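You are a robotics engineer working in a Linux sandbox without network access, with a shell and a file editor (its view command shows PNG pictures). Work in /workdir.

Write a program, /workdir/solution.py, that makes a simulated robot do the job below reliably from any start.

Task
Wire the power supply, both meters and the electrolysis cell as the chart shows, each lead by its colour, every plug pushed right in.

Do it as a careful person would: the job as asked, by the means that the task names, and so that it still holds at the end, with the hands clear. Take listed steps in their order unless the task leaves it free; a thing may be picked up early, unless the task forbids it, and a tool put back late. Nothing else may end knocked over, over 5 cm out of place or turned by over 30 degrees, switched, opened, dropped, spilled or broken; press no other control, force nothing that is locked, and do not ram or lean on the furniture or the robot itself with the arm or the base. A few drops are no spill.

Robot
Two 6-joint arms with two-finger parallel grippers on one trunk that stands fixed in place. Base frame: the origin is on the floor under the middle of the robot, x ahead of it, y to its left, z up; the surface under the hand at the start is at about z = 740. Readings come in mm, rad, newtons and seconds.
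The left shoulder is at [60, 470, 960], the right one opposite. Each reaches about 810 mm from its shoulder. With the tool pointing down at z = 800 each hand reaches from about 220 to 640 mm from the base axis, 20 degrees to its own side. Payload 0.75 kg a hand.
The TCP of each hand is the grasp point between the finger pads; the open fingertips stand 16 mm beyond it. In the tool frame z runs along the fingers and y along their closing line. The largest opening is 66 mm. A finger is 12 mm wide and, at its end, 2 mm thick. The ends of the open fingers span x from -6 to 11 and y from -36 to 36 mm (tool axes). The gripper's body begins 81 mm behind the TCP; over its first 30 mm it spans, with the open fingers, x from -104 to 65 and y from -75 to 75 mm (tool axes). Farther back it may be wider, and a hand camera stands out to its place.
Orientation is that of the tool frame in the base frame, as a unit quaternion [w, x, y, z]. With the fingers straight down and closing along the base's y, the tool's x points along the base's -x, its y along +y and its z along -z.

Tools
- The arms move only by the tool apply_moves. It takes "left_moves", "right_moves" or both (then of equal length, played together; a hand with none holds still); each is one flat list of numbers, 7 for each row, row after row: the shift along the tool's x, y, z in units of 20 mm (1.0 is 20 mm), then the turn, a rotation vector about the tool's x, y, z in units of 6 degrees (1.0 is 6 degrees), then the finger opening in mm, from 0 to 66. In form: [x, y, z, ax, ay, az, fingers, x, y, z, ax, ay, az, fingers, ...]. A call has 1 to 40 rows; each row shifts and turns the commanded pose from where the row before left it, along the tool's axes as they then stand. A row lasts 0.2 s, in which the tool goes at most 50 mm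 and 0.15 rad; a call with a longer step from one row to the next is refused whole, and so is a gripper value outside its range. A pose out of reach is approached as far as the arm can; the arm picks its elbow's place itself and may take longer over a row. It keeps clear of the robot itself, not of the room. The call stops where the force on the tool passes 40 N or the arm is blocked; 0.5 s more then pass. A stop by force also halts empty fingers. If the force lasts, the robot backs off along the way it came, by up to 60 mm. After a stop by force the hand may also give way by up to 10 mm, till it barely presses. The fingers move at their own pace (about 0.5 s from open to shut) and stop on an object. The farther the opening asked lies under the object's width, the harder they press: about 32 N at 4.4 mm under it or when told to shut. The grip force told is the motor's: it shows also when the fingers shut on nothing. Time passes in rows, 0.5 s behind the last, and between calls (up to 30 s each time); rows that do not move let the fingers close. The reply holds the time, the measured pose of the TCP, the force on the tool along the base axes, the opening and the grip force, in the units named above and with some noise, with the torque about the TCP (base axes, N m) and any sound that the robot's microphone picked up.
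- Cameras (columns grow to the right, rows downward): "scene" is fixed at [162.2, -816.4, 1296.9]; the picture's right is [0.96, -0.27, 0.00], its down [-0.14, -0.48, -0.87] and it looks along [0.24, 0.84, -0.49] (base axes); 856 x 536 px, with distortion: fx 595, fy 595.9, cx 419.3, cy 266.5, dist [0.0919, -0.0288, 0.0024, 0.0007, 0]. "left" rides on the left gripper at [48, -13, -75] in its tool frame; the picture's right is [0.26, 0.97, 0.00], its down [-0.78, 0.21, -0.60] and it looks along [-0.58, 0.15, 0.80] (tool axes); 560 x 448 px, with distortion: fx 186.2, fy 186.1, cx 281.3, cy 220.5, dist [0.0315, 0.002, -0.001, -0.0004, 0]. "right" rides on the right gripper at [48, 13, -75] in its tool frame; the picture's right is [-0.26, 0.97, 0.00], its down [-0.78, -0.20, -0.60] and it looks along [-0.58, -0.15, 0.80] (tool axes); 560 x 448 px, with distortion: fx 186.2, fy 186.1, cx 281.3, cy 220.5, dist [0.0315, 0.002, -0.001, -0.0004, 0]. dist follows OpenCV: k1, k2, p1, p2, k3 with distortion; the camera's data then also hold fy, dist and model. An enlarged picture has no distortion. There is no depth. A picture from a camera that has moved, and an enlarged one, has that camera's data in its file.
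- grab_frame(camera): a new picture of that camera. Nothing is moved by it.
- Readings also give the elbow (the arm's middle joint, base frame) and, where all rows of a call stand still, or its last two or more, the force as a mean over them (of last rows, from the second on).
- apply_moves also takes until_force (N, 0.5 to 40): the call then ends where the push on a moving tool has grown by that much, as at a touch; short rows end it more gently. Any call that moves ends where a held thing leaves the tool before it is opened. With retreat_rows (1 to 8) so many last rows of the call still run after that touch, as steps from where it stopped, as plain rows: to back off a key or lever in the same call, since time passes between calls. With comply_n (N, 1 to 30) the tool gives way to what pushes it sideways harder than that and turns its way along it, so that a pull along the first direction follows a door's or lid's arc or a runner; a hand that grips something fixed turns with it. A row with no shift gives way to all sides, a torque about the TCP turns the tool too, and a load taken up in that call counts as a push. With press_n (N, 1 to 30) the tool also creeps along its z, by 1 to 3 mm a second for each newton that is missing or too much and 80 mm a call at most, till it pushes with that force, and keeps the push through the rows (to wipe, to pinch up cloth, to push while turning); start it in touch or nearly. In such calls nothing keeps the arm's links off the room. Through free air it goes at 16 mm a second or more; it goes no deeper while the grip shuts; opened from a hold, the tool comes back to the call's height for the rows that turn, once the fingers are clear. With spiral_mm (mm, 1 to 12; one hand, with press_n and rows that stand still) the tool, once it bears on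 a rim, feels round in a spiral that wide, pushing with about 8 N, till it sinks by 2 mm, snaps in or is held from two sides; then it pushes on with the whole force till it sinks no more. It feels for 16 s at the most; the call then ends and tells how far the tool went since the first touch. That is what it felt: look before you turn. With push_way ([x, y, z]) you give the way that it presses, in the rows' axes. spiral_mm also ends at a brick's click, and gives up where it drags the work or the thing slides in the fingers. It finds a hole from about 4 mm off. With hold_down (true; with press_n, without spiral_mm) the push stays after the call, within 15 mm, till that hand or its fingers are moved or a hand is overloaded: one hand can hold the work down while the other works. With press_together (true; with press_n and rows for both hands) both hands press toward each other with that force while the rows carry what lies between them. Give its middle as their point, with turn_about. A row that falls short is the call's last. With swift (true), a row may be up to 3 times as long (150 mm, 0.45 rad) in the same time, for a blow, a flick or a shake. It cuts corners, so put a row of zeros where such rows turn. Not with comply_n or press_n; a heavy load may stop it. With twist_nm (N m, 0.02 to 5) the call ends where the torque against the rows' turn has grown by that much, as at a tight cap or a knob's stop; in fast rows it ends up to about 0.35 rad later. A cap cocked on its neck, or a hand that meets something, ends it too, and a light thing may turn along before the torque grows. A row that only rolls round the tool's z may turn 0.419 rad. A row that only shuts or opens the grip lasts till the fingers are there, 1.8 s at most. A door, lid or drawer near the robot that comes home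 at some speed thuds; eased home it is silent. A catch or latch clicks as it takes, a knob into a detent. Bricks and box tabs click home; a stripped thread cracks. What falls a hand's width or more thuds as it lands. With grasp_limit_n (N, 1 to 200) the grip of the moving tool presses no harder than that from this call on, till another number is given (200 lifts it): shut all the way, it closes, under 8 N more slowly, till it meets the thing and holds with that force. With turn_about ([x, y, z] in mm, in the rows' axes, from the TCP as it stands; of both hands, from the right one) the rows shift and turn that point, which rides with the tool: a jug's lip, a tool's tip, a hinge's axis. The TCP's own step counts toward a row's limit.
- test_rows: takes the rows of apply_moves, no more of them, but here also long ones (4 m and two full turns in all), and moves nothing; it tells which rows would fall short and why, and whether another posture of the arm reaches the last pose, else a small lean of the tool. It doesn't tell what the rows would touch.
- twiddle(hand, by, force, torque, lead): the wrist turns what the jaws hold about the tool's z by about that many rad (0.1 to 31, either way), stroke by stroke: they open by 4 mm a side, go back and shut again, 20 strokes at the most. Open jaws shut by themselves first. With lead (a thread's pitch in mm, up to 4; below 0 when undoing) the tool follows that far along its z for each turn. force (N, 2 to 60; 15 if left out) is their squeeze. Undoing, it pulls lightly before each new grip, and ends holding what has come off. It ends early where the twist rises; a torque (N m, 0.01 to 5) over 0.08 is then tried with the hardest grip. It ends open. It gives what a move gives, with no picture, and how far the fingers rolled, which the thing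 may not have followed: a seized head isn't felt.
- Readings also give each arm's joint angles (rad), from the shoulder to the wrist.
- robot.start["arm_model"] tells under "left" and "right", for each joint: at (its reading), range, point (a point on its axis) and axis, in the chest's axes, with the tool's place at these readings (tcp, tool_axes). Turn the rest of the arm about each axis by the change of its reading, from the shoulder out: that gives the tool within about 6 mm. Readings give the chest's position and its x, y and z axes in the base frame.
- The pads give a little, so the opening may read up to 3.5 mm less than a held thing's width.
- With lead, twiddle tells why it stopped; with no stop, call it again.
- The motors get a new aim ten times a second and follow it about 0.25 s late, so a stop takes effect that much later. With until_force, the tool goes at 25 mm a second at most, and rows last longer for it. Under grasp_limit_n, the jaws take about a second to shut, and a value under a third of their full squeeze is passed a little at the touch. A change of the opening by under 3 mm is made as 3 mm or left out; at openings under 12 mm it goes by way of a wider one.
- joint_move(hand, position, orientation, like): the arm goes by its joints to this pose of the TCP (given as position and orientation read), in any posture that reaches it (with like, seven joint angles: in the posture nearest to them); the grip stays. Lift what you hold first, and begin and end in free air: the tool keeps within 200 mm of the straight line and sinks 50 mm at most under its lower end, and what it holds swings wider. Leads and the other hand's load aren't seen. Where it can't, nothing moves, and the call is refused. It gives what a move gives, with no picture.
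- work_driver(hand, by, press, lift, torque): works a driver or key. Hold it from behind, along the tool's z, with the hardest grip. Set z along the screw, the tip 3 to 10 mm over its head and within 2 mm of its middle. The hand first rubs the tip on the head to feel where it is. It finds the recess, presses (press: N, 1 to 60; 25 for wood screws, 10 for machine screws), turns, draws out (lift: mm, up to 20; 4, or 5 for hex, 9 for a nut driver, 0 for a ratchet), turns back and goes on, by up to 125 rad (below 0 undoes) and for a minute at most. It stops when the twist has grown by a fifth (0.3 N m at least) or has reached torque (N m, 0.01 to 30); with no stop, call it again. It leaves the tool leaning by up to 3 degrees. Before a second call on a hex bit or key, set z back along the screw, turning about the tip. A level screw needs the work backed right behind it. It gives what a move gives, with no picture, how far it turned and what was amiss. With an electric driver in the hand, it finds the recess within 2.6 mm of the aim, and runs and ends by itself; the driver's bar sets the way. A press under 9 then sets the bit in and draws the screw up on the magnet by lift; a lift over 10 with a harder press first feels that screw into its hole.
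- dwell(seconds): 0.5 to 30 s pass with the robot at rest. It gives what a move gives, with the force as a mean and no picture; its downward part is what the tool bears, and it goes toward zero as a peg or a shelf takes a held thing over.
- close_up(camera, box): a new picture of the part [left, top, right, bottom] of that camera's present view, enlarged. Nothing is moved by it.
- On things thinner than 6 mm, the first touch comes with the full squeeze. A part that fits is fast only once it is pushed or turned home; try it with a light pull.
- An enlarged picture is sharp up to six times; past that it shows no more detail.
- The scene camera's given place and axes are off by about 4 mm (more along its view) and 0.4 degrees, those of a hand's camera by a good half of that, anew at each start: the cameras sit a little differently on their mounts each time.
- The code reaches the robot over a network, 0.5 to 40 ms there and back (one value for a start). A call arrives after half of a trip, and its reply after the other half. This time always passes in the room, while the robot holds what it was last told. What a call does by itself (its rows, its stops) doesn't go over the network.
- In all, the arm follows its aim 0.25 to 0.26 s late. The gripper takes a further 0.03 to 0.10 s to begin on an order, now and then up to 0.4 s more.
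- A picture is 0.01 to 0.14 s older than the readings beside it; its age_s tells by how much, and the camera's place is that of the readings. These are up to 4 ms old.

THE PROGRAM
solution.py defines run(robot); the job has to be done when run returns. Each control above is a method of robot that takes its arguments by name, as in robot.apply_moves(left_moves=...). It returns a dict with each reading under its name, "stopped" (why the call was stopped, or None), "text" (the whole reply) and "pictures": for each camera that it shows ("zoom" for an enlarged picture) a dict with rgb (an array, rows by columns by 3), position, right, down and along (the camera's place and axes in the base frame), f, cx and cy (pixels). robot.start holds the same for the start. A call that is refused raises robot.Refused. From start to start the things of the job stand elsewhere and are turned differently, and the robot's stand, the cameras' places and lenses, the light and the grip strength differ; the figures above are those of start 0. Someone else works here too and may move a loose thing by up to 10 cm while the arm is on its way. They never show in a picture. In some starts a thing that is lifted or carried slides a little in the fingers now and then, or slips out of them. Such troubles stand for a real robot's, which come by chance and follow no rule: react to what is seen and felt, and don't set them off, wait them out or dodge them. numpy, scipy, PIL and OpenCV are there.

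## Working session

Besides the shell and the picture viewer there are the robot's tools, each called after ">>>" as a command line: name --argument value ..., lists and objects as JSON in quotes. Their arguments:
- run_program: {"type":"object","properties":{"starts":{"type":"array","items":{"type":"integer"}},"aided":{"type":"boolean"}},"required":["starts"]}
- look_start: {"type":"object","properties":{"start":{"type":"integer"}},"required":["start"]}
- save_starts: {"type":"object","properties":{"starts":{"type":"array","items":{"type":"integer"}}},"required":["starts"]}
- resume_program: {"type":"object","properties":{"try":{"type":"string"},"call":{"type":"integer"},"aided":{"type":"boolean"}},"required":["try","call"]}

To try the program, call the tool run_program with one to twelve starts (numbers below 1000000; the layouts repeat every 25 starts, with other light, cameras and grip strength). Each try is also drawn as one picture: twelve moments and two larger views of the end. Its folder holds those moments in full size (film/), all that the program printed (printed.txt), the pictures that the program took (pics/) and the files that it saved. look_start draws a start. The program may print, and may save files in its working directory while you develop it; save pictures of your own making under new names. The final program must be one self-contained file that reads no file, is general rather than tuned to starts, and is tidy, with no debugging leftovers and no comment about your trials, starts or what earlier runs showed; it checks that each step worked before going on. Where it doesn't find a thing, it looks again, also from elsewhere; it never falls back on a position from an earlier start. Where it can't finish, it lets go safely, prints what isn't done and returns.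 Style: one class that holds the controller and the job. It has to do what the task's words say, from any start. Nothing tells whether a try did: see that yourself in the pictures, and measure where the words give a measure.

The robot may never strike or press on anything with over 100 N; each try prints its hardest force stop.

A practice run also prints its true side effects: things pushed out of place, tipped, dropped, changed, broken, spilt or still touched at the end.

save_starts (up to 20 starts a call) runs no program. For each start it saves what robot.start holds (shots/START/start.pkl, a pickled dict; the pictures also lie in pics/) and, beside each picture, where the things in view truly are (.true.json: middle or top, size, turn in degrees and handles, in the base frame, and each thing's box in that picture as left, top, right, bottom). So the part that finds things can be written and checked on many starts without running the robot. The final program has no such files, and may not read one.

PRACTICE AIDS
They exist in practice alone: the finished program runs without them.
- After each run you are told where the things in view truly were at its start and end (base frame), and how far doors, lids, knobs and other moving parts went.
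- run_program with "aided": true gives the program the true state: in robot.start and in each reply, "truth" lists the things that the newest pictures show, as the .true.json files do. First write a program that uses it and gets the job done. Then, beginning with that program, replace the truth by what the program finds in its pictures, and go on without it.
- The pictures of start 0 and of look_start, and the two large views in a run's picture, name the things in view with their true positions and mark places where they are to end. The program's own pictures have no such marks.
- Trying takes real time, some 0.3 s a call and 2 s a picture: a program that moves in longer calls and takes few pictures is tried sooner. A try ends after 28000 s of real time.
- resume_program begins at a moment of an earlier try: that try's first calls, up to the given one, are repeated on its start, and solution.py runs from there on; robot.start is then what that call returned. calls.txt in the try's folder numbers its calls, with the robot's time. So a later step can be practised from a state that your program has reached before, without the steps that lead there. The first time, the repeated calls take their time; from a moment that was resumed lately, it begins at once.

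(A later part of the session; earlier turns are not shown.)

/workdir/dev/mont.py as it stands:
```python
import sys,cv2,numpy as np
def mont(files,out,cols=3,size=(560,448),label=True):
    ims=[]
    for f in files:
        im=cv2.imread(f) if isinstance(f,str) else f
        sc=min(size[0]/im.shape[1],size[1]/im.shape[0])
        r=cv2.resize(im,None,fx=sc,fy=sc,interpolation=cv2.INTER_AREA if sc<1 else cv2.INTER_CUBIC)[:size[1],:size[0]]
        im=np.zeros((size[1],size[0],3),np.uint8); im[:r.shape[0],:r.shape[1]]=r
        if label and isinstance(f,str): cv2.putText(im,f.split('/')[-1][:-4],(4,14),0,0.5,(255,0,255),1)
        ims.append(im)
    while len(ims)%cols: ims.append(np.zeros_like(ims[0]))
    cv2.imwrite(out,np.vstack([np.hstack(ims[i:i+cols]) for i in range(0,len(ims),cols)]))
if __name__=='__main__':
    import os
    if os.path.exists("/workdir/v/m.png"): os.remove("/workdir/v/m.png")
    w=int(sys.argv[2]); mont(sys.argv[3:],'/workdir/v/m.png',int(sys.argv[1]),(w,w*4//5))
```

View /workdir/v/m.png

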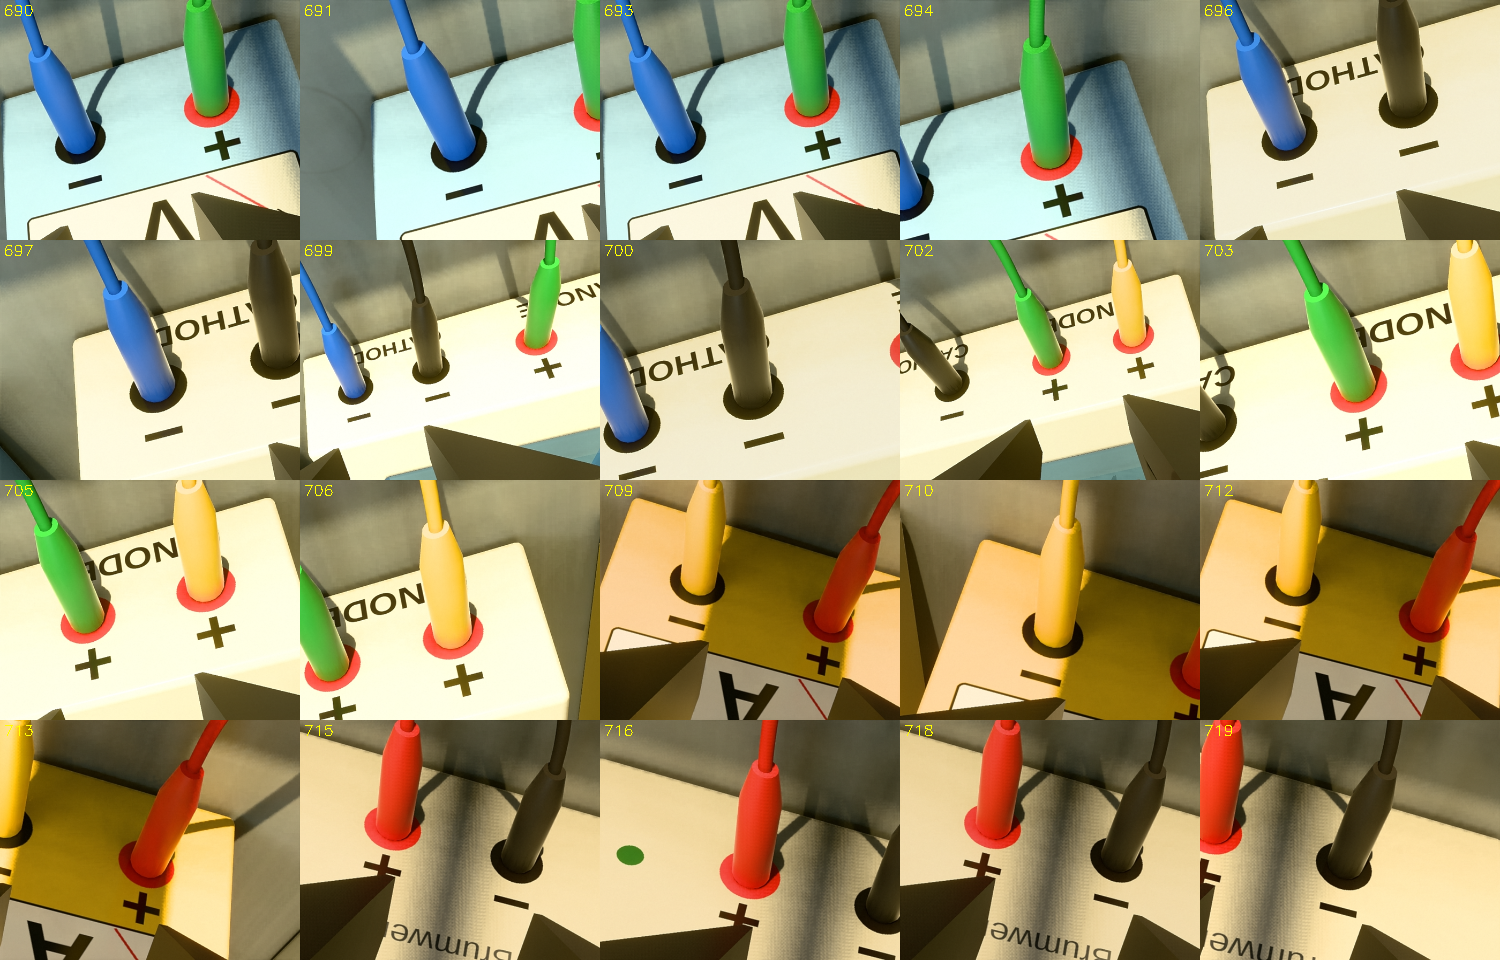

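>>> run_program --starts '[512,513,514,515,516,517,518,519,520,521,522,523]'

```text
start 512: the program ran to its end; ended at 826 s after 665 calls; force stops 0; side effects: none; picture: runs/037_start512/film.png
truly, at the start (base frame, mm): red lead middle [361.0, 329.0, 743.0]; red plug middle [470.0, 327.0, 746.0], turned -119.0 degrees; red plug middle [422.0, 239.0, 746.0], turned -119.0 degrees; yellow lead middle [353.0, 12.0, 743.0]; yellow plug middle [404.0, 108.0, 746.0], turned -55.0 degrees; yellow plug middle [461.0, 26.0, 746.0], turned -55.0 degrees; black lead middle [278.0, 4.0, 741.0]; black plug middle [466.0, 160.0, 746.0], turned -103.0 degrees; black plug middle [377.0, -219.0, 746.0], turned -104.0 degrees; green lead middle [326.0, -120.0, 743.0]; green plug middle [415.0, -47.0, 746.0], turned -80.0 degrees; green plug middle [435.0, -156.0, 746.0], turned -80.0 degrees; blue lead middle [369.0, -246.0, 743.0]; blue plug middle [466.0, -197.0, 746.0], turned -91.0 degrees; blue plug middle [465.0, -297.0, 746.0], turned -91.0 degrees; ammeter middle [580.0, 94.0, 801.0], turned -90.0 degrees
truly, at the end (base frame, mm): red lead middle [427.0, 185.0, 763.0]; red plug middle [517.0, 238.0, 775.0], turned -84.0 degrees; red plug middle [525.0, 124.0, 775.0], turned -90.0 degrees; yellow lead middle [431.0, 19.0, 758.0]; yellow plug middle [525.0, 76.0, 775.0], turned -90.0 degrees; yellow plug middle [525.0, -37.0, 775.0], turned -90.0 degrees; black lead middle [380.0, 32.0, 751.0]; black plug middle [513.0, 281.0, 775.0], turned -84.0 degrees; black plug middle [525.0, -129.0, 775.0], turned -90.0 degrees; green lead middle [433.0, -169.0, 760.0]; green plug middle [525.0, -77.0, 775.0], turned -90.0 degrees; green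 plug middle [525.0, -263.0, 775.0], turned -90.0 degrees; blue lead middle [434.0, -239.0, 758.0]; blue plug middle [525.0, -169.0, 775.0], turned -90.0 degrees; blue plug middle [525.0, -311.0, 775.0], turned -90.0 degrees; voltmeter middle [596.0, -287.0, 801.0], turned -90.0 degrees

start 513: the program ran to its end; ended at 879 s after 674 calls; force stops 0; side effects: none; picture: runs/037_start513/film.png
truly, at the start (base frame, mm): red lead middle [304.0, 359.0, 743.0]; red plug middle [401.0, 407.0, 746.0], turned -91.0 degrees; red plug middle [399.0, 307.0, 746.0], turned -91.0 degrees; yellow lead middle [306.0, 109.0, 744.0]; yellow plug middle [393.0, 179.0, 746.0], turned -75.0 degrees; yellow plug middle [402.0, 99.0, 746.0], turned -64.0 degrees; black lead middle [296.0, 59.0, 742.0]; black plug middle [435.0, 260.0, 746.0], turned -87.0 degrees; black plug middle [454.0, -129.0, 746.0], turned -87.0 degrees; green lead middle [350.0, 1.0, 743.0]; green plug middle [460.0, 34.0, 746.0], turned -102.0 degrees; green plug middle [437.0, -73.0, 746.0], turned -102.0 degrees; blue lead middle [335.0, -265.0, 743.0]; blue plug middle [404.0, -181.0, 746.0], turned -67.0 degrees; blue plug middle [443.0, -274.0, 746.0], turned -67.0 degrees; voltmeter middle [580.0, -197.0, 801.0], turned -91.0 degrees
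truly, at the end (base frame, mm): red lead middle [431.0, 260.0, 759.0]; red plug middle [520.0, 331.0, 775.0], turned -93.0 degrees; red plug middle [525.0, 193.0, 775.0], turned -90.0 degrees; yellow lead middle [430.0, 101.0, 758.0]; yellow plug middle [525.0, 145.0, 775.0], turned -90.0 degrees; yellow plug middle [525.0, 56.0, 775.0], turned -90.0 degrees; black lead middle [396.0, 177.0, 751.0]; black plug middle [522.0, 375.0, 775.0], turned -93.0 degrees; black plug middle [525.0, -36.0, 775.0], turned -90.0 degrees; green lead middle [435.0, -80.0, 757.0]; green plug middle [525.0, 16.0, 775.0], turned -90.0 degrees; green plug middle [525.0, -178.0, 775.0], turned -90.0 degrees; blue lead middle [434.0, -150.0, 758.0]; blue plug middle [525.0, -76.0, 775.0], turned -90.0 degrees; blue plug middle [525.0, -226.0, 775.0], turned -90.0 degrees; power supply middle [592.0, 350.0, 796.0], turned -93.0 degrees
A step failed: the red plug can't be taken as planned.

start 514: the program ran to its end; ended at 844 s after 673 calls; force stops 0; side effects: none; picture: runs/037_start514/film.png
truly, at the start (base frame, mm): red lead middle [352.0, 264.0, 743.0]; red plug middle [436.0, 332.0, 746.0], turned -78.0 degrees; red plug middle [456.0, 234.0, 746.0], turned -78.0 degrees; yellow lead middle [362.0, 15.0, 743.0]; yellow plug middle [442.0, 88.0, 746.0], turned -75.0 degrees; yellow plug middle [468.0, -8.0, 746.0], turned -75.0 degrees; black lead middle [280.0, -28.0, 742.0]; black plug middle [414.0, 177.0, 746.0], turned -86.0 degrees; black plug middle [441.0, -212.0, 746.0], turned -86.0 degrees; green lead middle [351.0, -129.0, 743.0]; green plug middle [450.0, -73.0, 746.0], turned -89.0 degrees; green plug middle [452.0, -183.0,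 746.0], turned -89.0 degrees; blue lead middle [367.0, -330.0, 743.0]; blue plug middle [460.0, -273.0, 746.0], turned -86.0 degrees; blue plug middle [466.0, -373.0, 746.0], turned -86.0 degrees; ammeter middle [577.0, 89.0, 801.0], turned -84.0 degrees
truly, at the end (base frame, mm): red lead middle [426.0, 170.0, 759.0]; red plug middle [516.0, 228.0, 775.0], turned -90.0 degrees; red plug middle [525.0, 125.0, 775.0], turned -90.0 degrees; yellow lead middle [431.0, 20.0, 758.0]; yellow plug middle [525.0, 77.0, 775.0], turned -90.0 degrees; yellow plug middle [525.0, -35.0, 775.0], turned -90.0 degrees; black lead middle [389.0, 52.0, 751.0]; black plug middle [516.0, 272.0, 775.0], turned -90.0 degrees; black plug middle [525.0, -127.0, 775.0], turned -90.0 degrees; green lead middle [435.0, -171.0, 757.0]; green plug middle [525.0, -75.0, 775.0], turned -90.0 degrees; green plug middle [525.0, -267.0, 775.0], turned -90.0 degrees; blue lead middle [434.0, -240.0, 759.0]; blue plug middle [525.0, -167.0, 775.0], turned -90.0 degrees; blue plug middle [525.0, -315.0, 775.0], turned -90.0 degrees; voltmeter middle [596.0, -291.0, 801.0], turned -90.0 degrees

start 515: the program ran to its end; ended at 1133 s after 817 calls; force stops 0; side effects: none; picture: runs/037_start515/film.png
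truly, at the start (base frame, mm): red lead middle [294.0, 439.0, 743.0]; red plug middle [402.0, 457.0, 746.0], turned -108.0 degrees; red plug middle [371.0, 362.0, 746.0], turned -108.0 degrees; yellow lead middle [289.0, 217.0, 745.0]; yellow plug middle [390.0, 255.0, 746.0], turned -96.0 degrees; yellow plug middle [379.0, 156.0, 746.0], turned -98.0 degrees; black lead middle [294.0, 121.0, 742.0]; black plug middle [441.0, 316.0, 746.0], turned -89.0 degrees; black plug middle [444.0, -74.0, 746.0], turned -90.0 degrees; green lead middle [329.0, 66.0, 743.0]; green plug middle [443.0, 80.0, 746.0], turned -112.0 degrees; green plug middle [402.0, -22.0, 746.0], turned -112.0 degrees; blue lead middle [351.0, -166.0, 743.0]; blue plug middle [459.0, -152.0, 746.0], turned -110.0 degrees; blue plug middle [425.0, -246.0, 746.0], turned -110.0 degrees; power supply middle [584.0, 407.0, 796.0], turned -87.0 degrees
truly, at the end (base frame, mm): red lead middle [427.0, 332.0, 764.0]; red plug middle [514.0, 383.0, 775.0], turned -88.0 degrees; red plug middle [525.0, 263.0, 775.0], turned -90.0 degrees; yellow lead middle [430.0, 167.0, 758.0]; yellow plug middle [525.0, 215.0, 775.0], turned -90.0 degrees; yellow plug middle [525.0, 118.0, 775.0], turned -90.0 degrees; black lead middle [377.0, 185.0, 751.0]; black plug middle [513.0, 427.0, 775.0], turned -88.0 degrees; black plug middle [525.0, 26.0, 775.0], turned -90.0 degrees; green lead middle [435.0, -19.0, 759.0]; green plug middle [525.0, 78.0, 775.0], turned -90.0 degrees; green plug middle [525.0, -119.0, 775.0], turned -90.0 degrees; blue lead middle [435.0, -90.0, 758.0]; blue plug middle [525.0, -14.0, 775.0], turned -90.0 degrees; blue plug middle [525.0, -167.0, 775.0], turned -90.0 degrees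; power supply middle [584.0, 408.0, 796.0], turned -88.0 degrees
A step failed: something is in the fingers' way at the green plug.
A step failed: something is in the fingers' way at the green plug.
A step failed: something is in the fingers' way at the green plug.
A step failed: something is in the fingers' way at the green plug.
A step failed: something is in the fingers' way at the green plug.

start 516: the program ran to its end; ended at 993 s after 739 calls; force stops 0; side effects: none; picture: runs/037_start516/film.png
truly, at the start (base frame, mm): red lead middle [318.0, 263.0, 743.0]; red plug middle [413.0, 316.0, 746.0], turned -88.0 degrees; red plug middle [417.0, 216.0, 746.0], turned -88.0 degrees; yellow lead middle [300.0, 40.0, 743.0]; yellow plug middle [397.0, 90.0, 746.0], turned -90.0 degrees; yellow plug middle [396.0, -10.0, 746.0], turned -90.0 degrees; black lead middle [258.0, -63.0, 742.0]; black plug middle [412.0, 128.0, 746.0], turned -92.0 degrees; black plug middle [400.0, -262.0, 746.0], turned -92.0 degrees; green lead middle [296.0, -116.0, 743.0]; green plug middle [391.0, -52.0, 746.0], turned -85.0 degrees; green plug middle [401.0, -162.0, 746.0], turned -85.0 degrees; blue lead middle [298.0, -354.0, 743.0]; blue plug middle [398.0, -311.0, 746.0], turned -94.0 degrees; blue plug middle [391.0, -411.0, 746.0], turned -94.0 degrees; ammeter middle [539.0, 39.0, 801.0], turned -88.0 degrees
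truly, at the end (base frame, mm): red lead middle [379.0, 114.0, 758.0]; red plug middle [471.0, 169.0, 775.0], turned -87.0 degrees; red plug middle [475.0, 66.0, 775.0], turned -90.0 degrees; yellow lead middle [381.0, -35.0, 758.0]; yellow plug middle [475.0, 18.0, 775.0], turned -90.0 degrees; yellow plug middle [475.0, -87.0, 775.0], turned -90.0 degrees; black lead middle [337.0, -28.0, 750.0]; black plug middle [468.0, 213.0, 775.0], turned -87.0 degrees; black plug middle [475.0, -179.0, 775.0], turned -90.0 degrees; green lead middle [385.0, -229.0, 763.0]; green plug middle [475.0, -127.0, 775.0], turned -90.0 degrees; green plug middle [475.0, -330.0, 775.0], turned -90.0 degrees; blue lead middle [388.0, -284.0, 761.0]; blue plug middle [475.0, -219.0, 775.0], turned -90.0 degrees; blue plug middle [475.0, -378.0, 775.0], turned -91.0 degrees; voltmeter middle [546.0, -354.0, 801.0], turned -90.0 degrees

start 517: the program ran to its end; ended at 1315 s after 894 calls; force stops 0; side effects: none; picture: runs/037_start517/film.png
truly, at the start (base frame, mm): red lead middle [365.0, 502.0, 743.0]; red plug middle [473.0, 515.0, 746.0], turned -111.0 degrees; red plug middle [438.0, 421.0, 746.0], turned -111.0 degrees; yellow lead middle [340.0, 268.0, 743.0]; yellow plug middle [448.0, 253.0, 746.0], turned -125.0 degrees; yellow plug middle [390.0, 172.0, 746.0], turned -126.0 degrees; black lead middle [318.0, 145.0, 742.0]; black plug middle [468.0, 339.0, 746.0], turned -91.0 degrees; black plug middle [464.0, -52.0, 746.0], turned -91.0 degrees; green lead middle [360.0, 154.0, 743.0]; green plug middle [462.0, 206.0, 746.0], turned -92.0 degrees; green plug middle [459.0, 96.0, 746.0], turned -92.0 degrees; blue lead middle [374.0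, -159.0, 743.0]; blue plug middle [467.0, -104.0, 746.0], turned -87.0 degrees; blue plug middle [473.0, -204.0, 746.0], turned -87.0 degrees; electrolysis cell middle [579.0, 57.0, 814.0], turned -87.0 degrees
truly, at the end (base frame, mm): red lead middle [427.0, 339.0, 762.0]; red plug middle [517.0, 396.0, 775.0], turned -88.0 degrees; red plug middle [525.0, 274.0, 775.0], turned -90.0 degrees; yellow lead middle [437.0, 152.0, 763.0]; yellow plug middle [525.0, 226.0, 775.0], turned -90.0 degrees; yellow plug middle [525.0, 126.0, 775.0], turned -90.0 degrees; black lead middle [390.0, 188.0, 751.0]; black plug middle [516.0, 440.0, 775.0], turned -88.0 degrees; black plug middle [525.0, 34.0, 775.0], turned -90.0 degrees; green lead middle [445.0, 5.0, 761.0]; green plug middle [525.0, 86.0, 775.0], turned -90.0 degrees; green plug middle [525.0, -117.0, 775.0], turned -90.0 degrees; blue lead middle [436.0, -83.0, 757.0]; blue plug middle [525.0, -6.0, 775.0], turned -90.0 degrees; blue plug middle [525.0, -165.0, 775.0], turned -90.0 degrees; power supply middle [587.0, 420.0, 796.0], turned -88.0 degrees
A step failed: the fingers didn't close on the plug alone.
A step failed: something is in the fingers' way at the green plug.
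A step failed: the red plug can't be taken as planned.

start 518: the program ran to its end; ended at 7387 s after 3852 calls; force stops 105, the hardest at 73 N; side effects: none; picture: runs/037_start518/film.png
truly, at the start (base frame, mm): red lead middle [292.0, 220.0, 744.0]; red plug middle [353.0, 304.0, 746.0], turned -64.0 degrees; red plug middle [402.0, 228.0, 746.0], turned -62.0 degrees; yellow lead middle [340.0, 115.0, 743.0]; yellow plug middle [446.0, 138.0, 746.0], turned -105.0 degrees; yellow plug middle [420.0, 42.0, 746.0], turned -105.0 degrees; black lead middle [275.0, -23.0, 742.0]; black plug middle [410.0, 170.0, 746.0], turned -93.0 degrees; black plug middle [432.0, -216.0, 746.0], turned -89.0 degrees; green lead middle [364.0, -113.0, 743.0]; green plug middle [467.0, -62.0, 746.0], turned -92.0 degrees; green plug middle [463.0, -172.0, 746.0], turned -92.0 degrees; blue lead middle [386.0, -335.0, 743.0]; blue plug middle [488.0, -297.0, 746.0], turned -97.0 degrees; blue plug middle [475.0, -397.0, 746.0], turned -97.0 degrees; electrolysis cell middle [589.0, -94.0, 814.0], turned -86.0 degrees
truly, at the end (base frame, mm): red lead middle [428.0, 189.0, 769.0]; red plug middle [525.0, 126.0, 775.0], turned -90.0 degrees; red plug middle [513.0, 248.0, 775.0], turned 89.0 degrees; yellow lead middle [425.0, 0.0, 758.0]; yellow plug middle [525.0, 78.0, 775.0], turned -90.0 degrees; yellow plug middle [494.0, -77.0, 775.0], turned -78.0 degrees; black lead middle [413.0, 62.0, 752.0]; black plug middle [514.0, 292.0, 775.0], turned -91.0 degrees; black plug middle [521.0, -206.0, 775.0], turned -79.0 degrees; green lead middle [419.0, -201.0, 756.0]; green plug middle [503.0, -116.0, 775.0], turned -78.0 degrees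; green plug middle [525.0, -269.0, 775.0], turned -90.0 degrees; blue lead middle [405.0, -335.0, 752.0]; blue plug middle [525.0, -317.0, 775.0], turned -90.0 degrees; blue plug middle [470.0, -375.0, 746.0], turned -80.0 degrees; power supply middle [585.0, 268.0, 796.0], turned -91.0 degrees
opped.
A step failed: the left arm was stopped.
A step failed: the cell isn't to be seen.
A step failed: the cell isn't to be seen.
A step failed: the cell isn't to be seen.
A step failed: the black plug isn't where it was.
A step failed: the fingers didn't close on the plug alone.
A step failed: the cell isn't to be seen.
A step failed: the black plug isn't where it was.
A step failed: the black plug isn't where it was.
A step failed: the black plug isn't where it was.
A step failed: the black plug isn't where it was.
A step failed: the black plug isn't where it was.
A step failed: the black plug isn't where it was.
A step failed: the black plug can't be taken as planned.
A step failed: the black plug can't be taken as planned.
A step failed: the black plug isn't where it was.
A step failed: the fingers didn't close on the plug alone.
A step failed: the black plug isn't where it was.
A step failed: the black plug isn't where it was.
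A step failed: the black plug isn't where it was.
A step failed: the black plug lies where no hand can take it.
A step failed: the fingers didn't close on the plug alone.
A step failed: the fingers didn't close on the plug alone.
A step failed: the black plug can't be taken as planned.
A step failed: the black plug isn't where it was.
A step failed: the black plug can't be taken as planned.
A step failed: the fingers didn't close on the plug alone.
A step failed: the fingers didn't close on the plug alone.
A step failed: the black plug isn't where it was.
A step failed: the black plug can't be taken as planned.
A step failed: the black plug can't be taken as planned.
A step failed: the black plug lies where no hand can take it.
A step failed: the fingers didn't close on the plug alone.
A step failed: the fingers didn't close on the plug alone.
A step failed: the fingers didn't close on the plug alone.
A step failed: the fingers didn't close on the plug alone.
A step failed: the fingers didn't close on the plug alone.
A step failed: the fingers didn't close on the plug alone.
A step failed: the fingers didn't close on the plug alone.
A step failed: the black plug isn't where it was.
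A step failed: the black plug isn't where it was.
A step failed: the black plug isn't where it was.
A step failed: the black plug isn't where it was.
A step failed: the blue plug doesn't go home.
A step failed: the cell isn't to be seen.
Not done: no black plug is home in socket 3 of the cell.
Not done: no blue plug is home in socket 4 of the cell.

start 519: the program ran to its end; ended at 845 s after 662 calls; force stops 0; side effects: none; picture: runs/037_start519/film.png
truly, at the start (base frame, mm): red lead middle [349.0, 314.0, 743.0]; red plug middle [444.0, 366.0, 746.0], turned -89.0 degrees; red plug middle [446.0, 266.0, 746.0], turned -89.0 degrees; yellow lead middle [308.0, 39.0, 743.0]; yellow plug middle [413.0, 65.0, 746.0], turned -103.0 degrees; yellow plug middle [390.0, -32.0, 746.0], turned -104.0 degrees; black lead middle [269.0, 15.0, 724.0]; black plug middle [418.0, 208.0, 746.0], turned -85.0 degrees; black plug middle [416.0, -177.0, 746.0], turned -95.0 degrees; green lead middle [371.0, -59.0, 743.0]; green plug middle [472.0, -5.0, 746.0], turned -91.0 degrees; green plug middle [471.0, -115.0, 746.0], turned -91.0 degrees; blue lead middle [355.0, -329.0, 743.0]; blue plug middle [433.0, -253.0, 746.0], turned -73.0 degrees; blue plug middle [462.0, -349.0, 746.0], turned -73.0 degrees; ammeter middle [595.0, 137.0, 801.0], turned -90.0 degrees
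truly, at the end (base frame, mm): red lead middle [426.0, 216.0, 759.0]; red plug middle [513.0, 284.0, 775.0], turned -85.0 degrees; red plug middle [525.0, 161.0, 775.0], turned -90.0 degrees; yellow lead middle [431.0, 63.0, 758.0]; yellow plug middle [525.0, 113.0, 775.0], turned -90.0 degrees; yellow plug middle [525.0, 13.0, 775.0], turned -90.0 degrees; black lead middle [391.0, 102.0, 751.0]; black plug middle [510.0, 328.0, 775.0], turned -85.0 degrees; black plug middle [525.0, -79.0, 775.0], turned -90.0 degrees; green lead middle [434.0, -119.0, 757.0]; green plug middle [525.0, -27.0, 775.0], turned -90.0 degrees; green plug middle [525.0, -212.0, 775.0], turned -90.0 degrees; blue lead middle [433.0, -189.0, 758.0]; blue plug middle [525.0, -119.0, 775.0], turned -90.0 degrees; blue plug middle [525.0, -260.0, 775.0], turned -90.0 degrees; power supply middle [582.0, 312.0, 796.0], turned -85.0 degrees

start 520: the program ran to its end; ended at 916 s after 697 calls; force stops 0; side effects: none; picture: runs/037_start520/film.png
truly, at the start (base frame, mm): red lead middle [299.0, 219.0, 744.0]; red plug middle [398.0, 266.0, 746.0], turned -89.0 degrees; red plug middle [393.0, 163.0, 746.0], turned -95.0 degrees; yellow lead middle [369.0, 137.0, 743.0]; yellow plug middle [477.0, 147.0, 746.0], turned -112.0 degrees; yellow plug middle [439.0, 54.0, 746.0], turned -112.0 degrees; black lead middle [305.0, 34.0, 742.0]; black plug middle [461.0, 223.0, 746.0], turned -92.0 degrees; black plug middle [447.0, -167.0, 746.0], turned -92.0 degrees; green lead middle [362.0, -81.0, 743.0]; green plug middle [454.0, -22.0, 746.0], turned -81.0 degrees; green plug middle [470.0, -131.0, 746.0], turned -81.0 degrees; blue lead middle [261.0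, -197.0, 744.0]; blue plug middle [350.0, -141.0, 746.0], turned -86.0 degrees; blue plug middle [364.0, -237.0, 746.0], turned -86.0 degrees; ammeter middle [587.0, 126.0, 801.0], turned -89.0 degrees
truly, at the end (base frame, mm): red lead middle [430.0, 223.0, 758.0]; red plug middle [520.0, 288.0, 775.0], turned -91.0 degrees; red plug middle [525.0, 154.0, 775.0], turned -90.0 degrees; yellow lead middle [431.0, 59.0, 758.0]; yellow plug middle [525.0, 106.0, 775.0], turned -90.0 degrees; yellow plug middle [525.0, 13.0, 775.0], turned -90.0 degrees; black lead middle [401.0, 77.0, 751.0]; black plug middle [520.0, 332.0, 775.0], turned -90.0 degrees; black plug middle [525.0, -79.0, 775.0], turned -90.0 degrees; green lead middle [434.0, -121.0, 764.0]; green plug middle [525.0, -27.0, 775.0], turned -90.0 degrees; green plug middle [525.0, -225.0, 775.0], turned -90.0 degrees; blue lead middle [437.0, -182.0, 762.0]; blue plug middle [525.0, -119.0, 775.0], turned -90.0 degrees; power supply middle [591.0, 309.0, 796.0], turned -91.0 degrees; voltmeter middle [596.0, -249.0, 801.0], turned -90.0 degrees

start 521: the program ran to its end; ended at 1085 s after 788 calls; force stops 0; side effects: none; picture: runs/037_start521/film.png
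truly, at the start (base frame, mm): red lead middle [357.0, 427.0, 743.0]; red plug middle [443.0, 493.0, 746.0], turned -80.0 degrees; red plug middle [460.0, 395.0, 746.0], turned -80.0 degrees; yellow lead middle [271.0, 127.0, 745.0]; yellow plug middle [346.0, 202.0, 746.0], turned -73.0 degrees; yellow plug middle [380.0, 112.0, 746.0], turned -73.0 degrees; black lead middle [286.0, 145.0, 742.0]; black plug middle [442.0, 335.0, 746.0], turned -92.0 degrees; black plug middle [431.0, -55.0, 746.0], turned -92.0 degrees; green lead middle [382.0, 142.0, 743.0]; green plug middle [481.0, 198.0, 746.0], turned -89.0 degrees; green plug middle [483.0, 88.0, 746.0], turned -89.0 degrees; blue lead middle [299.0, -110.0, 743.0]; blue plug middle [407.0, -105.0, 746.0], turned -115.0 degrees; blue plug middle [365.0, -196.0, 746.0], turned -115.0 degrees; power supply middle [587.0, 419.0, 796.0], turned -89.0 degrees
truly, at the end (base frame, mm): red lead middle [431.0, 342.0, 765.0]; red plug middle [517.0, 395.0, 775.0], turned -89.0 degrees; red plug middle [525.0, 261.0, 775.0], turned -90.0 degrees; yellow lead middle [432.0, 161.0, 758.0]; yellow plug middle [525.0, 213.0, 775.0], turned -90.0 degrees; yellow plug middle [525.0, 113.0, 775.0], turned -90.0 degrees; black lead middle [378.0, 197.0, 751.0]; black plug middle [516.0, 439.0, 775.0], turned -88.0 degrees; black plug middle [525.0, 21.0, 775.0], turned -90.0 degrees; green lead middle [434.0, -23.0, 762.0]; green plug middle [525.0, 73.0, 775.0], turned -90.0 degrees; green plug middle [525.0, -119.0, 775.0], turned -90.0 degrees; blue lead middle [434.0, -93.0, 758.0]; blue plug middle [525.0, -19.0, 775.0], turned -90.0 degrees; blue plug middle [525.0, -168.0, 775.0], turned -90.0 degrees; power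 supply middle [587.0, 419.0, 796.0], turned -89.0 degrees
A step failed: something is in the fingers' way at the green plug.
A step failed: something is in the fingers' way at the green plug.
A step failed: something is in the fingers' way at the green plug.
A step failed: the plug slipped out of the fingers.

start 522: the program ran to its end; ended at 819 s after 644 calls; force stops 0; side effects: none; picture: runs/037_start522/film.png
truly, at the start (base frame, mm): red lead middle [306.0, 307.0, 743.0]; red plug middle [381.0, 385.0, 746.0], turned -71.0 degrees; red plug middle [413.0, 290.0, 746.0], turned -71.0 degrees; yellow lead middle [328.0, 113.0, 743.0]; yellow plug middle [423.0, 165.0, 746.0], turned -88.0 degrees; yellow plug middle [426.0, 65.0, 746.0], turned -88.0 degrees; black lead middle [244.0, 38.0, 742.0]; black plug middle [401.0, 226.0, 746.0], turned -93.0 degrees; black plug middle [384.0, -163.0, 746.0], turned -93.0 degrees; green lead middle [292.0, -14.0, 743.0]; green plug middle [401.0, 20.0, 746.0], turned -101.0 degrees; green plug middle [380.0, -87.0, 746.0], turned -101.0 degrees; blue lead middle [308.0, -316.0, 743.0]; blue plug middle [377.0, -232.0, 746.0], turned -67.0 degrees; blue plug middle [416.0, -324.0, 746.0], turned -67.0 degrees; ammeter middle [545.0, 137.0, 801.0], turned -90.0 degrees
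truly, at the end (base frame, mm): red lead middle [382.0, 246.0, 766.0]; red plug middle [469.0, 300.0, 775.0], turned -90.0 degrees; red plug middle [475.0, 162.0, 775.0], turned -90.0 degrees; yellow lead middle [381.0, 63.0, 758.0]; yellow plug middle [475.0, 114.0, 775.0], turned -90.0 degrees; yellow plug middle [475.0, 13.0, 775.0], turned -90.0 degrees; black lead middle [327.0, 102.0, 750.0]; black plug middle [469.0, 344.0, 775.0], turned -89.0 degrees; black plug middle [475.0, -79.0, 775.0], turned -90.0 degrees; green lead middle [381.0, -116.0, 761.0]; green plug middle [475.0, -27.0, 775.0], turned -90.0 degrees; green plug middle [475.0, -204.0, 775.0], turned -90.0 degrees; blue lead middle [382.0, -185.0, 761.0]; blue plug middle [475.0, -119.0, 775.0], turned -90.0 degrees; blue plug middle [475.0, -253.0, 775.0], turned -90.0 degrees; power supply middle [540.0, 322.0, 796.0], turned -90.0 degrees

start 523: the program ran to its end; ended at 947 s after 714 calls; force stops 0; side effects: none; picture: runs/037_start523/film.png
truly, at the start (base frame, mm): red lead middle [235.0, 158.0, 744.0]; red plug middle [331.0, 211.0, 746.0], turned -87.0 degrees; red plug middle [331.0, 109.0, 746.0], turned -89.0 degrees; yellow lead middle [321.0, 24.0, 743.0]; yellow plug middle [409.0, 87.0, 746.0], turned -82.0 degrees; yellow plug middle [424.0, -12.0, 746.0], turned -82.0 degrees; black lead middle [255.0, 1.0, 742.0]; black plug middle [408.0, 192.0, 746.0], turned -91.0 degrees; black plug middle [399.0, -198.0, 746.0], turned -91.0 degrees; green lead middle [318.0, -113.0, 743.0]; green plug middle [419.0, -58.0, 746.0], turned -90.0 degrees; green plug middle [419.0, -168.0, 746.0], turned -90.0 degrees; blue lead middle [298.0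, -296.0, 743.0]; blue plug middle [399.0, -256.0, 746.0], turned -96.0 degrees; blue plug middle [389.0, -355.0, 746.0], turned -96.0 degrees; ammeter middle [545.0, 87.0, 801.0], turned -90.0 degrees
truly, at the end (base frame, mm): red lead middle [378.0, 178.0, 762.0]; red plug middle [469.0, 233.0, 775.0], turned -86.0 degrees; red plug middle [475.0, 112.0, 775.0], turned -90.0 degrees; yellow lead middle [381.0, 14.0, 758.0]; yellow plug middle [475.0, 64.0, 775.0], turned -90.0 degrees; yellow plug middle [475.0, -35.0, 775.0], turned -90.0 degrees; black lead middle [329.0, 28.0, 751.0]; black plug middle [466.0, 277.0, 775.0], turned -86.0 degrees; black plug middle [475.0, -127.0, 775.0], turned -90.0 degrees; green lead middle [384.0, -171.0, 760.0]; green plug middle [475.0, -75.0, 775.0], turned -90.0 degrees; green plug middle [475.0, -270.0, 775.0], turned -90.0 degrees; blue lead middle [384.0, -242.0, 757.0]; blue plug middle [475.0, -167.0, 775.0], turned -90.0 degrees; blue plug middle [475.0, -318.0, 775.0], turned -90.0 degrees; power supply middle [538.0, 260.0, 796.0], turned -86.0 degrees
```

```bash
cd /workdir; uniq -c runs/037_start518/printed.txt | head -40; sed -n 1,5p runs/037_start518/calls.txt; cat dev/um.py; cat dev/wrap.py
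```

```text
      1 A step failed: the black plug is out of its socket.
      3 A step failed: the black plug isn't where it was.
      1 A step failed: the fingers didn't close on the plug alone.
      1 A step failed: the black plug isn't where it was.
      1 A step failed: the black plug can't be taken as planned.
      1 A step failed: the black plug isn't where it was.
      1 A step failed: the blue plug can't be taken as planned.
      1 A step failed: the blue plug didn't find its socket.
      1 A step failed: the blue plug doesn't go home.
      1 A step failed: the blue plug can't be taken as planned.
      1 A step failed: the black plug isn't where it was.
      1 A step failed: the fingers didn't close on the plug alone.
     30 A step failed: the left arm was stopped.
      1 A step failed: the blue plug doesn't go home.
     70 A step failed: the left arm was stopped.
      3 A step failed: the cell isn't to be seen.
      1 A step failed: the black plug isn't where it was.
      1 A step failed: the fingers didn't close on the plug alone.
      1 A step failed: the cell isn't to be seen.
      6 A step failed: the black plug isn't where it was.
      2 A step failed: the black plug can't be taken as planned.
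      1 A step failed: the black plug isn't where it was.
      1 A step failed: the fingers didn't close on the plug alone.
      3 A step failed: the black plug isn't where it was.
      1 A step failed: the black plug lies where no hand can take it.
      2 A step failed: the fingers didn't close on the plug alone.
      1 A step failed: the black plug can't be taken as planned.
      1 A step failed: the black plug isn't where it was.
      1 A step failed: the black plug can't be taken as planned.
      2 A step failed: the fingers didn't close on the plug alone.
      1 A step failed: the black plug isn't where it was.
      2 A step failed: the black plug can't be taken as planned.
      1 A step failed: the black plug lies where no hand can take it.
      7 A step failed: the fingers didn't close on the plug alone.
      4 A step failed: the black plug isn't where it was.
      1 A step failed: the blue plug doesn't go home.
      1 A step failed: the cell isn't to be seen.
      1 Not done: no black plug is home in socket 3 of the cell.
      1 Not done: no blue plug is home in socket 4 of the cell.
1 3.0 s apply_moves
2 6.2 s apply_moves
3 6.3 s close_up
4 7.8 s close_up
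5 9.1 s close_up
# montage for runs without the wrapper: um.py COLS W RUNDIR call,call
import sys,glob,os; sys.path[:0]=['/workdir/dev']
import cv2,numpy as np
from mont import mont
d=sys.argv[3]; C=[int(l.split()[0]) for l in open(d+'/calls.txt') if 'close_up' in l]
F=dict(zip(C,sorted(glob.glob(d+'/pics/*_zoom.png'),key=lambda f:int(os.path.basename(f).split('_')[0]))))
ims=[]
for c in sys.argv[4].split(','):
    c=max(k for k in F if k<=int(c)); im=cv2.imread(F[c]); im=(255*(im/255.)**0.7).astype(np.uint8); cv2.putText(im,f'{c}',(4,28),0,1,(255,0,255),2); ims.append(im)
W=int(sys.argv[2]); mont(ims,'/workdir/v/m.png',int(sys.argv[1]),(W,W*4//5))


# ======== dev logging ========
import pickle as _pk, time as _tm, sys as _sys, traceback as _tb
np.set_printoptions(precision=1, suppress=True, linewidth=220)
_MAXT=12; _LOG=[]; _OUT=[None]; _TRUTH={}; _W=[None]
def _P(*a):
    if _OUT[0] is None: _OUT[0]=open('log.txt','w')
    print(*a,file=_OUT[0],flush=True)
class _Rec:
    def __init__(s,r): s._r=r; s.start=r.start; s.Refused=getattr(r,'Refused',Exception); s.n=0; _LOG.append(('start',{},_strip(r.start)))
    def __getattr__(s,name):
        def f(**k):
            o=getattr(s._r,name)(**k); s.n+=1; _LOG.append((name,k,_strip(o))); _TRUTH['now']=o.get('truth') or []
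            for t in _TRUTH['now']:
                if 'plug' not in t['name']: _TRUTH[t['name']]=t
            if o.get('stopped'): _P('   STOPPED',s.n,o['stopped'][:75])
            if name=='apply_moves':
                x=[l for l in o['text'].split('\n') if not l.startswith(('left_','right_','chest','clock','left joints','right joints','stops so far','stopped in','truth')) and l.strip()]
                if x: _P('   TEXT',s.n,x)
            return o
        return f
def _strip(o): return {k:({c:{a:b for a,b in p.items() if a!='rgb'} for c,p in v.items()} if k=='pictures' else v) for k,v in o.items()}
def _pl(p): return f"{p[0]} h{np.degrees(heading_of(p[1])):.1f} p{np.degrees(np.arcsin(p[1][2])):.1f}"
def _tp(colour,near):
    T=[t for t in _TRUTH.get('now',[]) if t['name']==colour+' plug']
    if not T: return ''
    t=min(T,key=lambda t:np.linalg.norm(np.array(t['centre'])-near)); return f"true {t['centre']} h{(t['yaw']+270)%360-180:.0f} p{t['tilt']-90}"
def _held(w,arm):
    p,R=w.pose(arm); return p+R@arm.held[0],R@arm.held[1]
def _tip(w,arm,so):
    m,a=_held(w,arm); s,i=w.socket(so); return axes_along(i)@(m+TIP*a-s)
def _wrap(name,after=None,before=None):
    f=getattr(Wiring,name)
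    def g(w,*a,**k):
        b=before(w,*a,**k) if before else None
        try: r=f(w,*a,**k)
        except Trouble as e:
            if name in('wire_next','inspect'): 
                _P(f'[{w.robot.n}] TROUBLE',e); _TRUTH['n']=_TRUTH.get('n',0)+1
                if _TRUTH['n']>=_MAXT: raise RuntimeError('too many troubles')
            raise
        t=after(w,r,b,*a,**k) if after else None
        if t: _P(f"[{w.robot.n} {w.reading['clock']:.0f}s] {name}",t)
        return r
    setattr(Wiring,name,g)
def _dev(w): return ' '.join(f"{n[:3]} {w.state[s][0]:.1f},{w.state[s][1]:.1f},{np.degrees(w.state[s][2]):.1f}" for n,s in w.slots.items())
def _tdev(n):
    t=_TRUTH.get({'supply':'power supply','cell':'electrolysis cell'}.get(n,n))
    if not t: return ''
    h=np.radians(t['yaw']+90); return f"true {np.array(t['centre'][:2])-60*level(h)[:2]} {t['yaw']+90:.0f}"
def _err(w,arm): return f"t{w.state[arm.slot][:3]} w{np.degrees(forward(arm,arm.joints)[2][3:]@w.state[arm.slot][3:9])} s{100*w.state[arm.slot][9]:.1f}"
_wrap('survey_from',lambda w,r,b,arm,*a:f"{arm.name} {_dev(w)} {_err(w,arm)}")
_wrap('search',lambda w,r,b,c:f"{c} calls {w.robot.n-b} "+' | '.join(_pl(p)+' '+_tp(c,p[0]) for p in w.loose[c]),lambda w,c:w.robot.n)
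_wrap('sight_loose',lambda w,r,b,arm,c,p,*a:f"{c} {_pl(r[0])} {_tp(c,r[0][0])} {'OVERLAIN' if r[1] else ''}")
_wrap('plan_relay',lambda w,r,b,p,so,ways,t:f"{so} {'TANGLED' if t else ''} {r[0].name} {tuple(r[1])} from {_pl(p)} to {_pl(r[2])}")
_wrap('take',lambda w,r,b,arm,c,p,tilt,*a:f"{arm.name} {c} {tuple(tilt)} width {w.width(arm)} grip {w.reading[arm.name+'_finger_force']} {'SNAGGED' if arm.snagged else ''}")
_wrap('set_grip',lambda w,r,b,arm,o,**k:f"{k} pad {w.pose(arm)[0]+w.pose(arm)[1]@PAD} F {w.reading[arm.name+'_ft_force']} w {w.width(arm)} {w.reading[arm.name+'_finger_force']}" if o==0 else None)
_wrap('sight_held',lambda w,r,b,arm,c:f"{_pl(_held(w,arm))} {_tp(c,_held(w,arm)[0])} change {arm.held[0]-b[0]} {np.degrees(np.cross(b[1],arm.held[1]))} pad {arm.pad}",lambda w,arm,c:arm.held)
_wrap('absorb',lambda w,r,b,arm,d:_TRUTH.update(seen=[(s[0][:3],s[1],round(float(x.share),2)) for s,x in d.items()]))
_wrap('sight_sockets',lambda w,r,b,arm,so,*a,**k:f"{_TRUTH['seen'] if r else 'NONE '+str(so)} moved {w.state[w.slots[so[0][0]]]*[1,1,57.3]-b[0]} hand {w.state[arm.slot][:3]-b[1]} now {w.state[w.slots[so[0][0]]]*[1,1,57.3]} {_tdev(so[0][0])}",lambda w,arm,so,*a,**k:(w.state[w.slots[so[0][0]]]*[1,1,57.3],w.state[arm.slot][:3].copy()))
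_wrap('enter',lambda w,r,b,arm,c,so,ro:f"{c} {so} roll {ro} tip {_tip(w,arm,so)}",lambda w,arm,c,so,ro:_TRUTH.update(so=so,c=c))
_wrap('learn_from_rim',lambda w,r,b,arm,so:f'depth {b:.1f} nearer {arm.nearer:.3f}',lambda w,arm,so:w.depth(arm,so))
_wrap('retake',lambda w,r,b,arm,so,d:_TRUTH.update(so=so,c=COLOURS[so]) or f"{arm.name} {so}")
_wrap('push',lambda w,r,b,arm,so,f0,f1:f"{'light' if f1<20 else ''}{so} calls {w.robot.n-b} snapped {w.snapped}",lambda w,*a:w.robot.n)
_wrap('locate',lambda w,r,b,n,y:f"{n} {_dev(w)}")
_wrap('inspect')
_wrap('sight_plugged',lambda w,r,b,arm,c,so:f"{c} {so} depth {r and round(r,1)} {_tp(c,w.socket(so)[0])}")
def _play(w,r,b,arm,*a,**k):
    if arm.held is not None and 'so' in _TRUTH and np.linalg.norm(_tip(w,arm,_TRUTH['so']))<30:
        return f"tip {_tip(w,arm,_TRUTH['so'])} h{np.degrees(heading_of(_held(w,arm)[1])):.1f} F {w.reading[arm.name+'_ft_force']} w {w.width(arm)} {_tp(_TRUTH['c'],_held(w,arm)[0])} {_tdev(_TRUTH['so'][0])}"
_SNAP={}
def _snap(w,arm,box):
    import copy; fr=[(f.f_code.co_name,{k:v for k,v in f.f_locals.items() if k in('colour','socket','sockets','reach','share','plug','x','y','depth')}) for f,_ in _tb.walk_stack(_sys._getframe(2)) if f.f_code.co_name in('sight_sockets','sight_held','sight_loose','overview','sight_plugged','survey_from')][:1]
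    _SNAP[w.robot.n+1]=(arm.name,fr,_pk.dumps({k:v for k,v in w.__dict__.items() if k not in('robot','reading')}),_strip(w.reading))
_wrap('photo',None,_snap)
_wrap('play',_play)
def _snap2(w,*a):
    _SNAP[('w',w.robot.n)]=(None,a,_pk.dumps({k:v for k,v in w.__dict__.items() if k not in('robot','reading')}),_strip(w.reading))
_wrap('wire_next',None,_snap2)
_RESUME=None; _EXP=None
def run(robot):
    r=_Rec(robot); t=_tm.time()
    try:
        if _RESUME:
            import glob as _g
            sn=_pk.load(open(sorted(_g.glob(f'/workdir/runs/{_RESUME[0]}*'))[0]+'/snap.pkl','rb'))[_RESUME[1]]
            w=Wiring.__new__(Wiring); w.__dict__.update(_pk.loads(sn[2])); w.robot=r; w.reading=sn[3]; r.n=_RESUME[1] if isinstance(_RESUME[1],int) else _RESUME[1][1]
            Wiring.survey=lambda w:None
        else: w=Wiring(r)
        (_EXP or Wiring.run)(w); _P('END',len(w.home),'calls',r.n,'real',round(_tm.time()-t))
    except Exception: _P(_tb.format_exc()[-1500:]); print('CRASH')
    finally: _pk.dump(_LOG,open('log.pkl','wb')); _pk.dump(_SNAP,open('snap.pkl','wb'))
```

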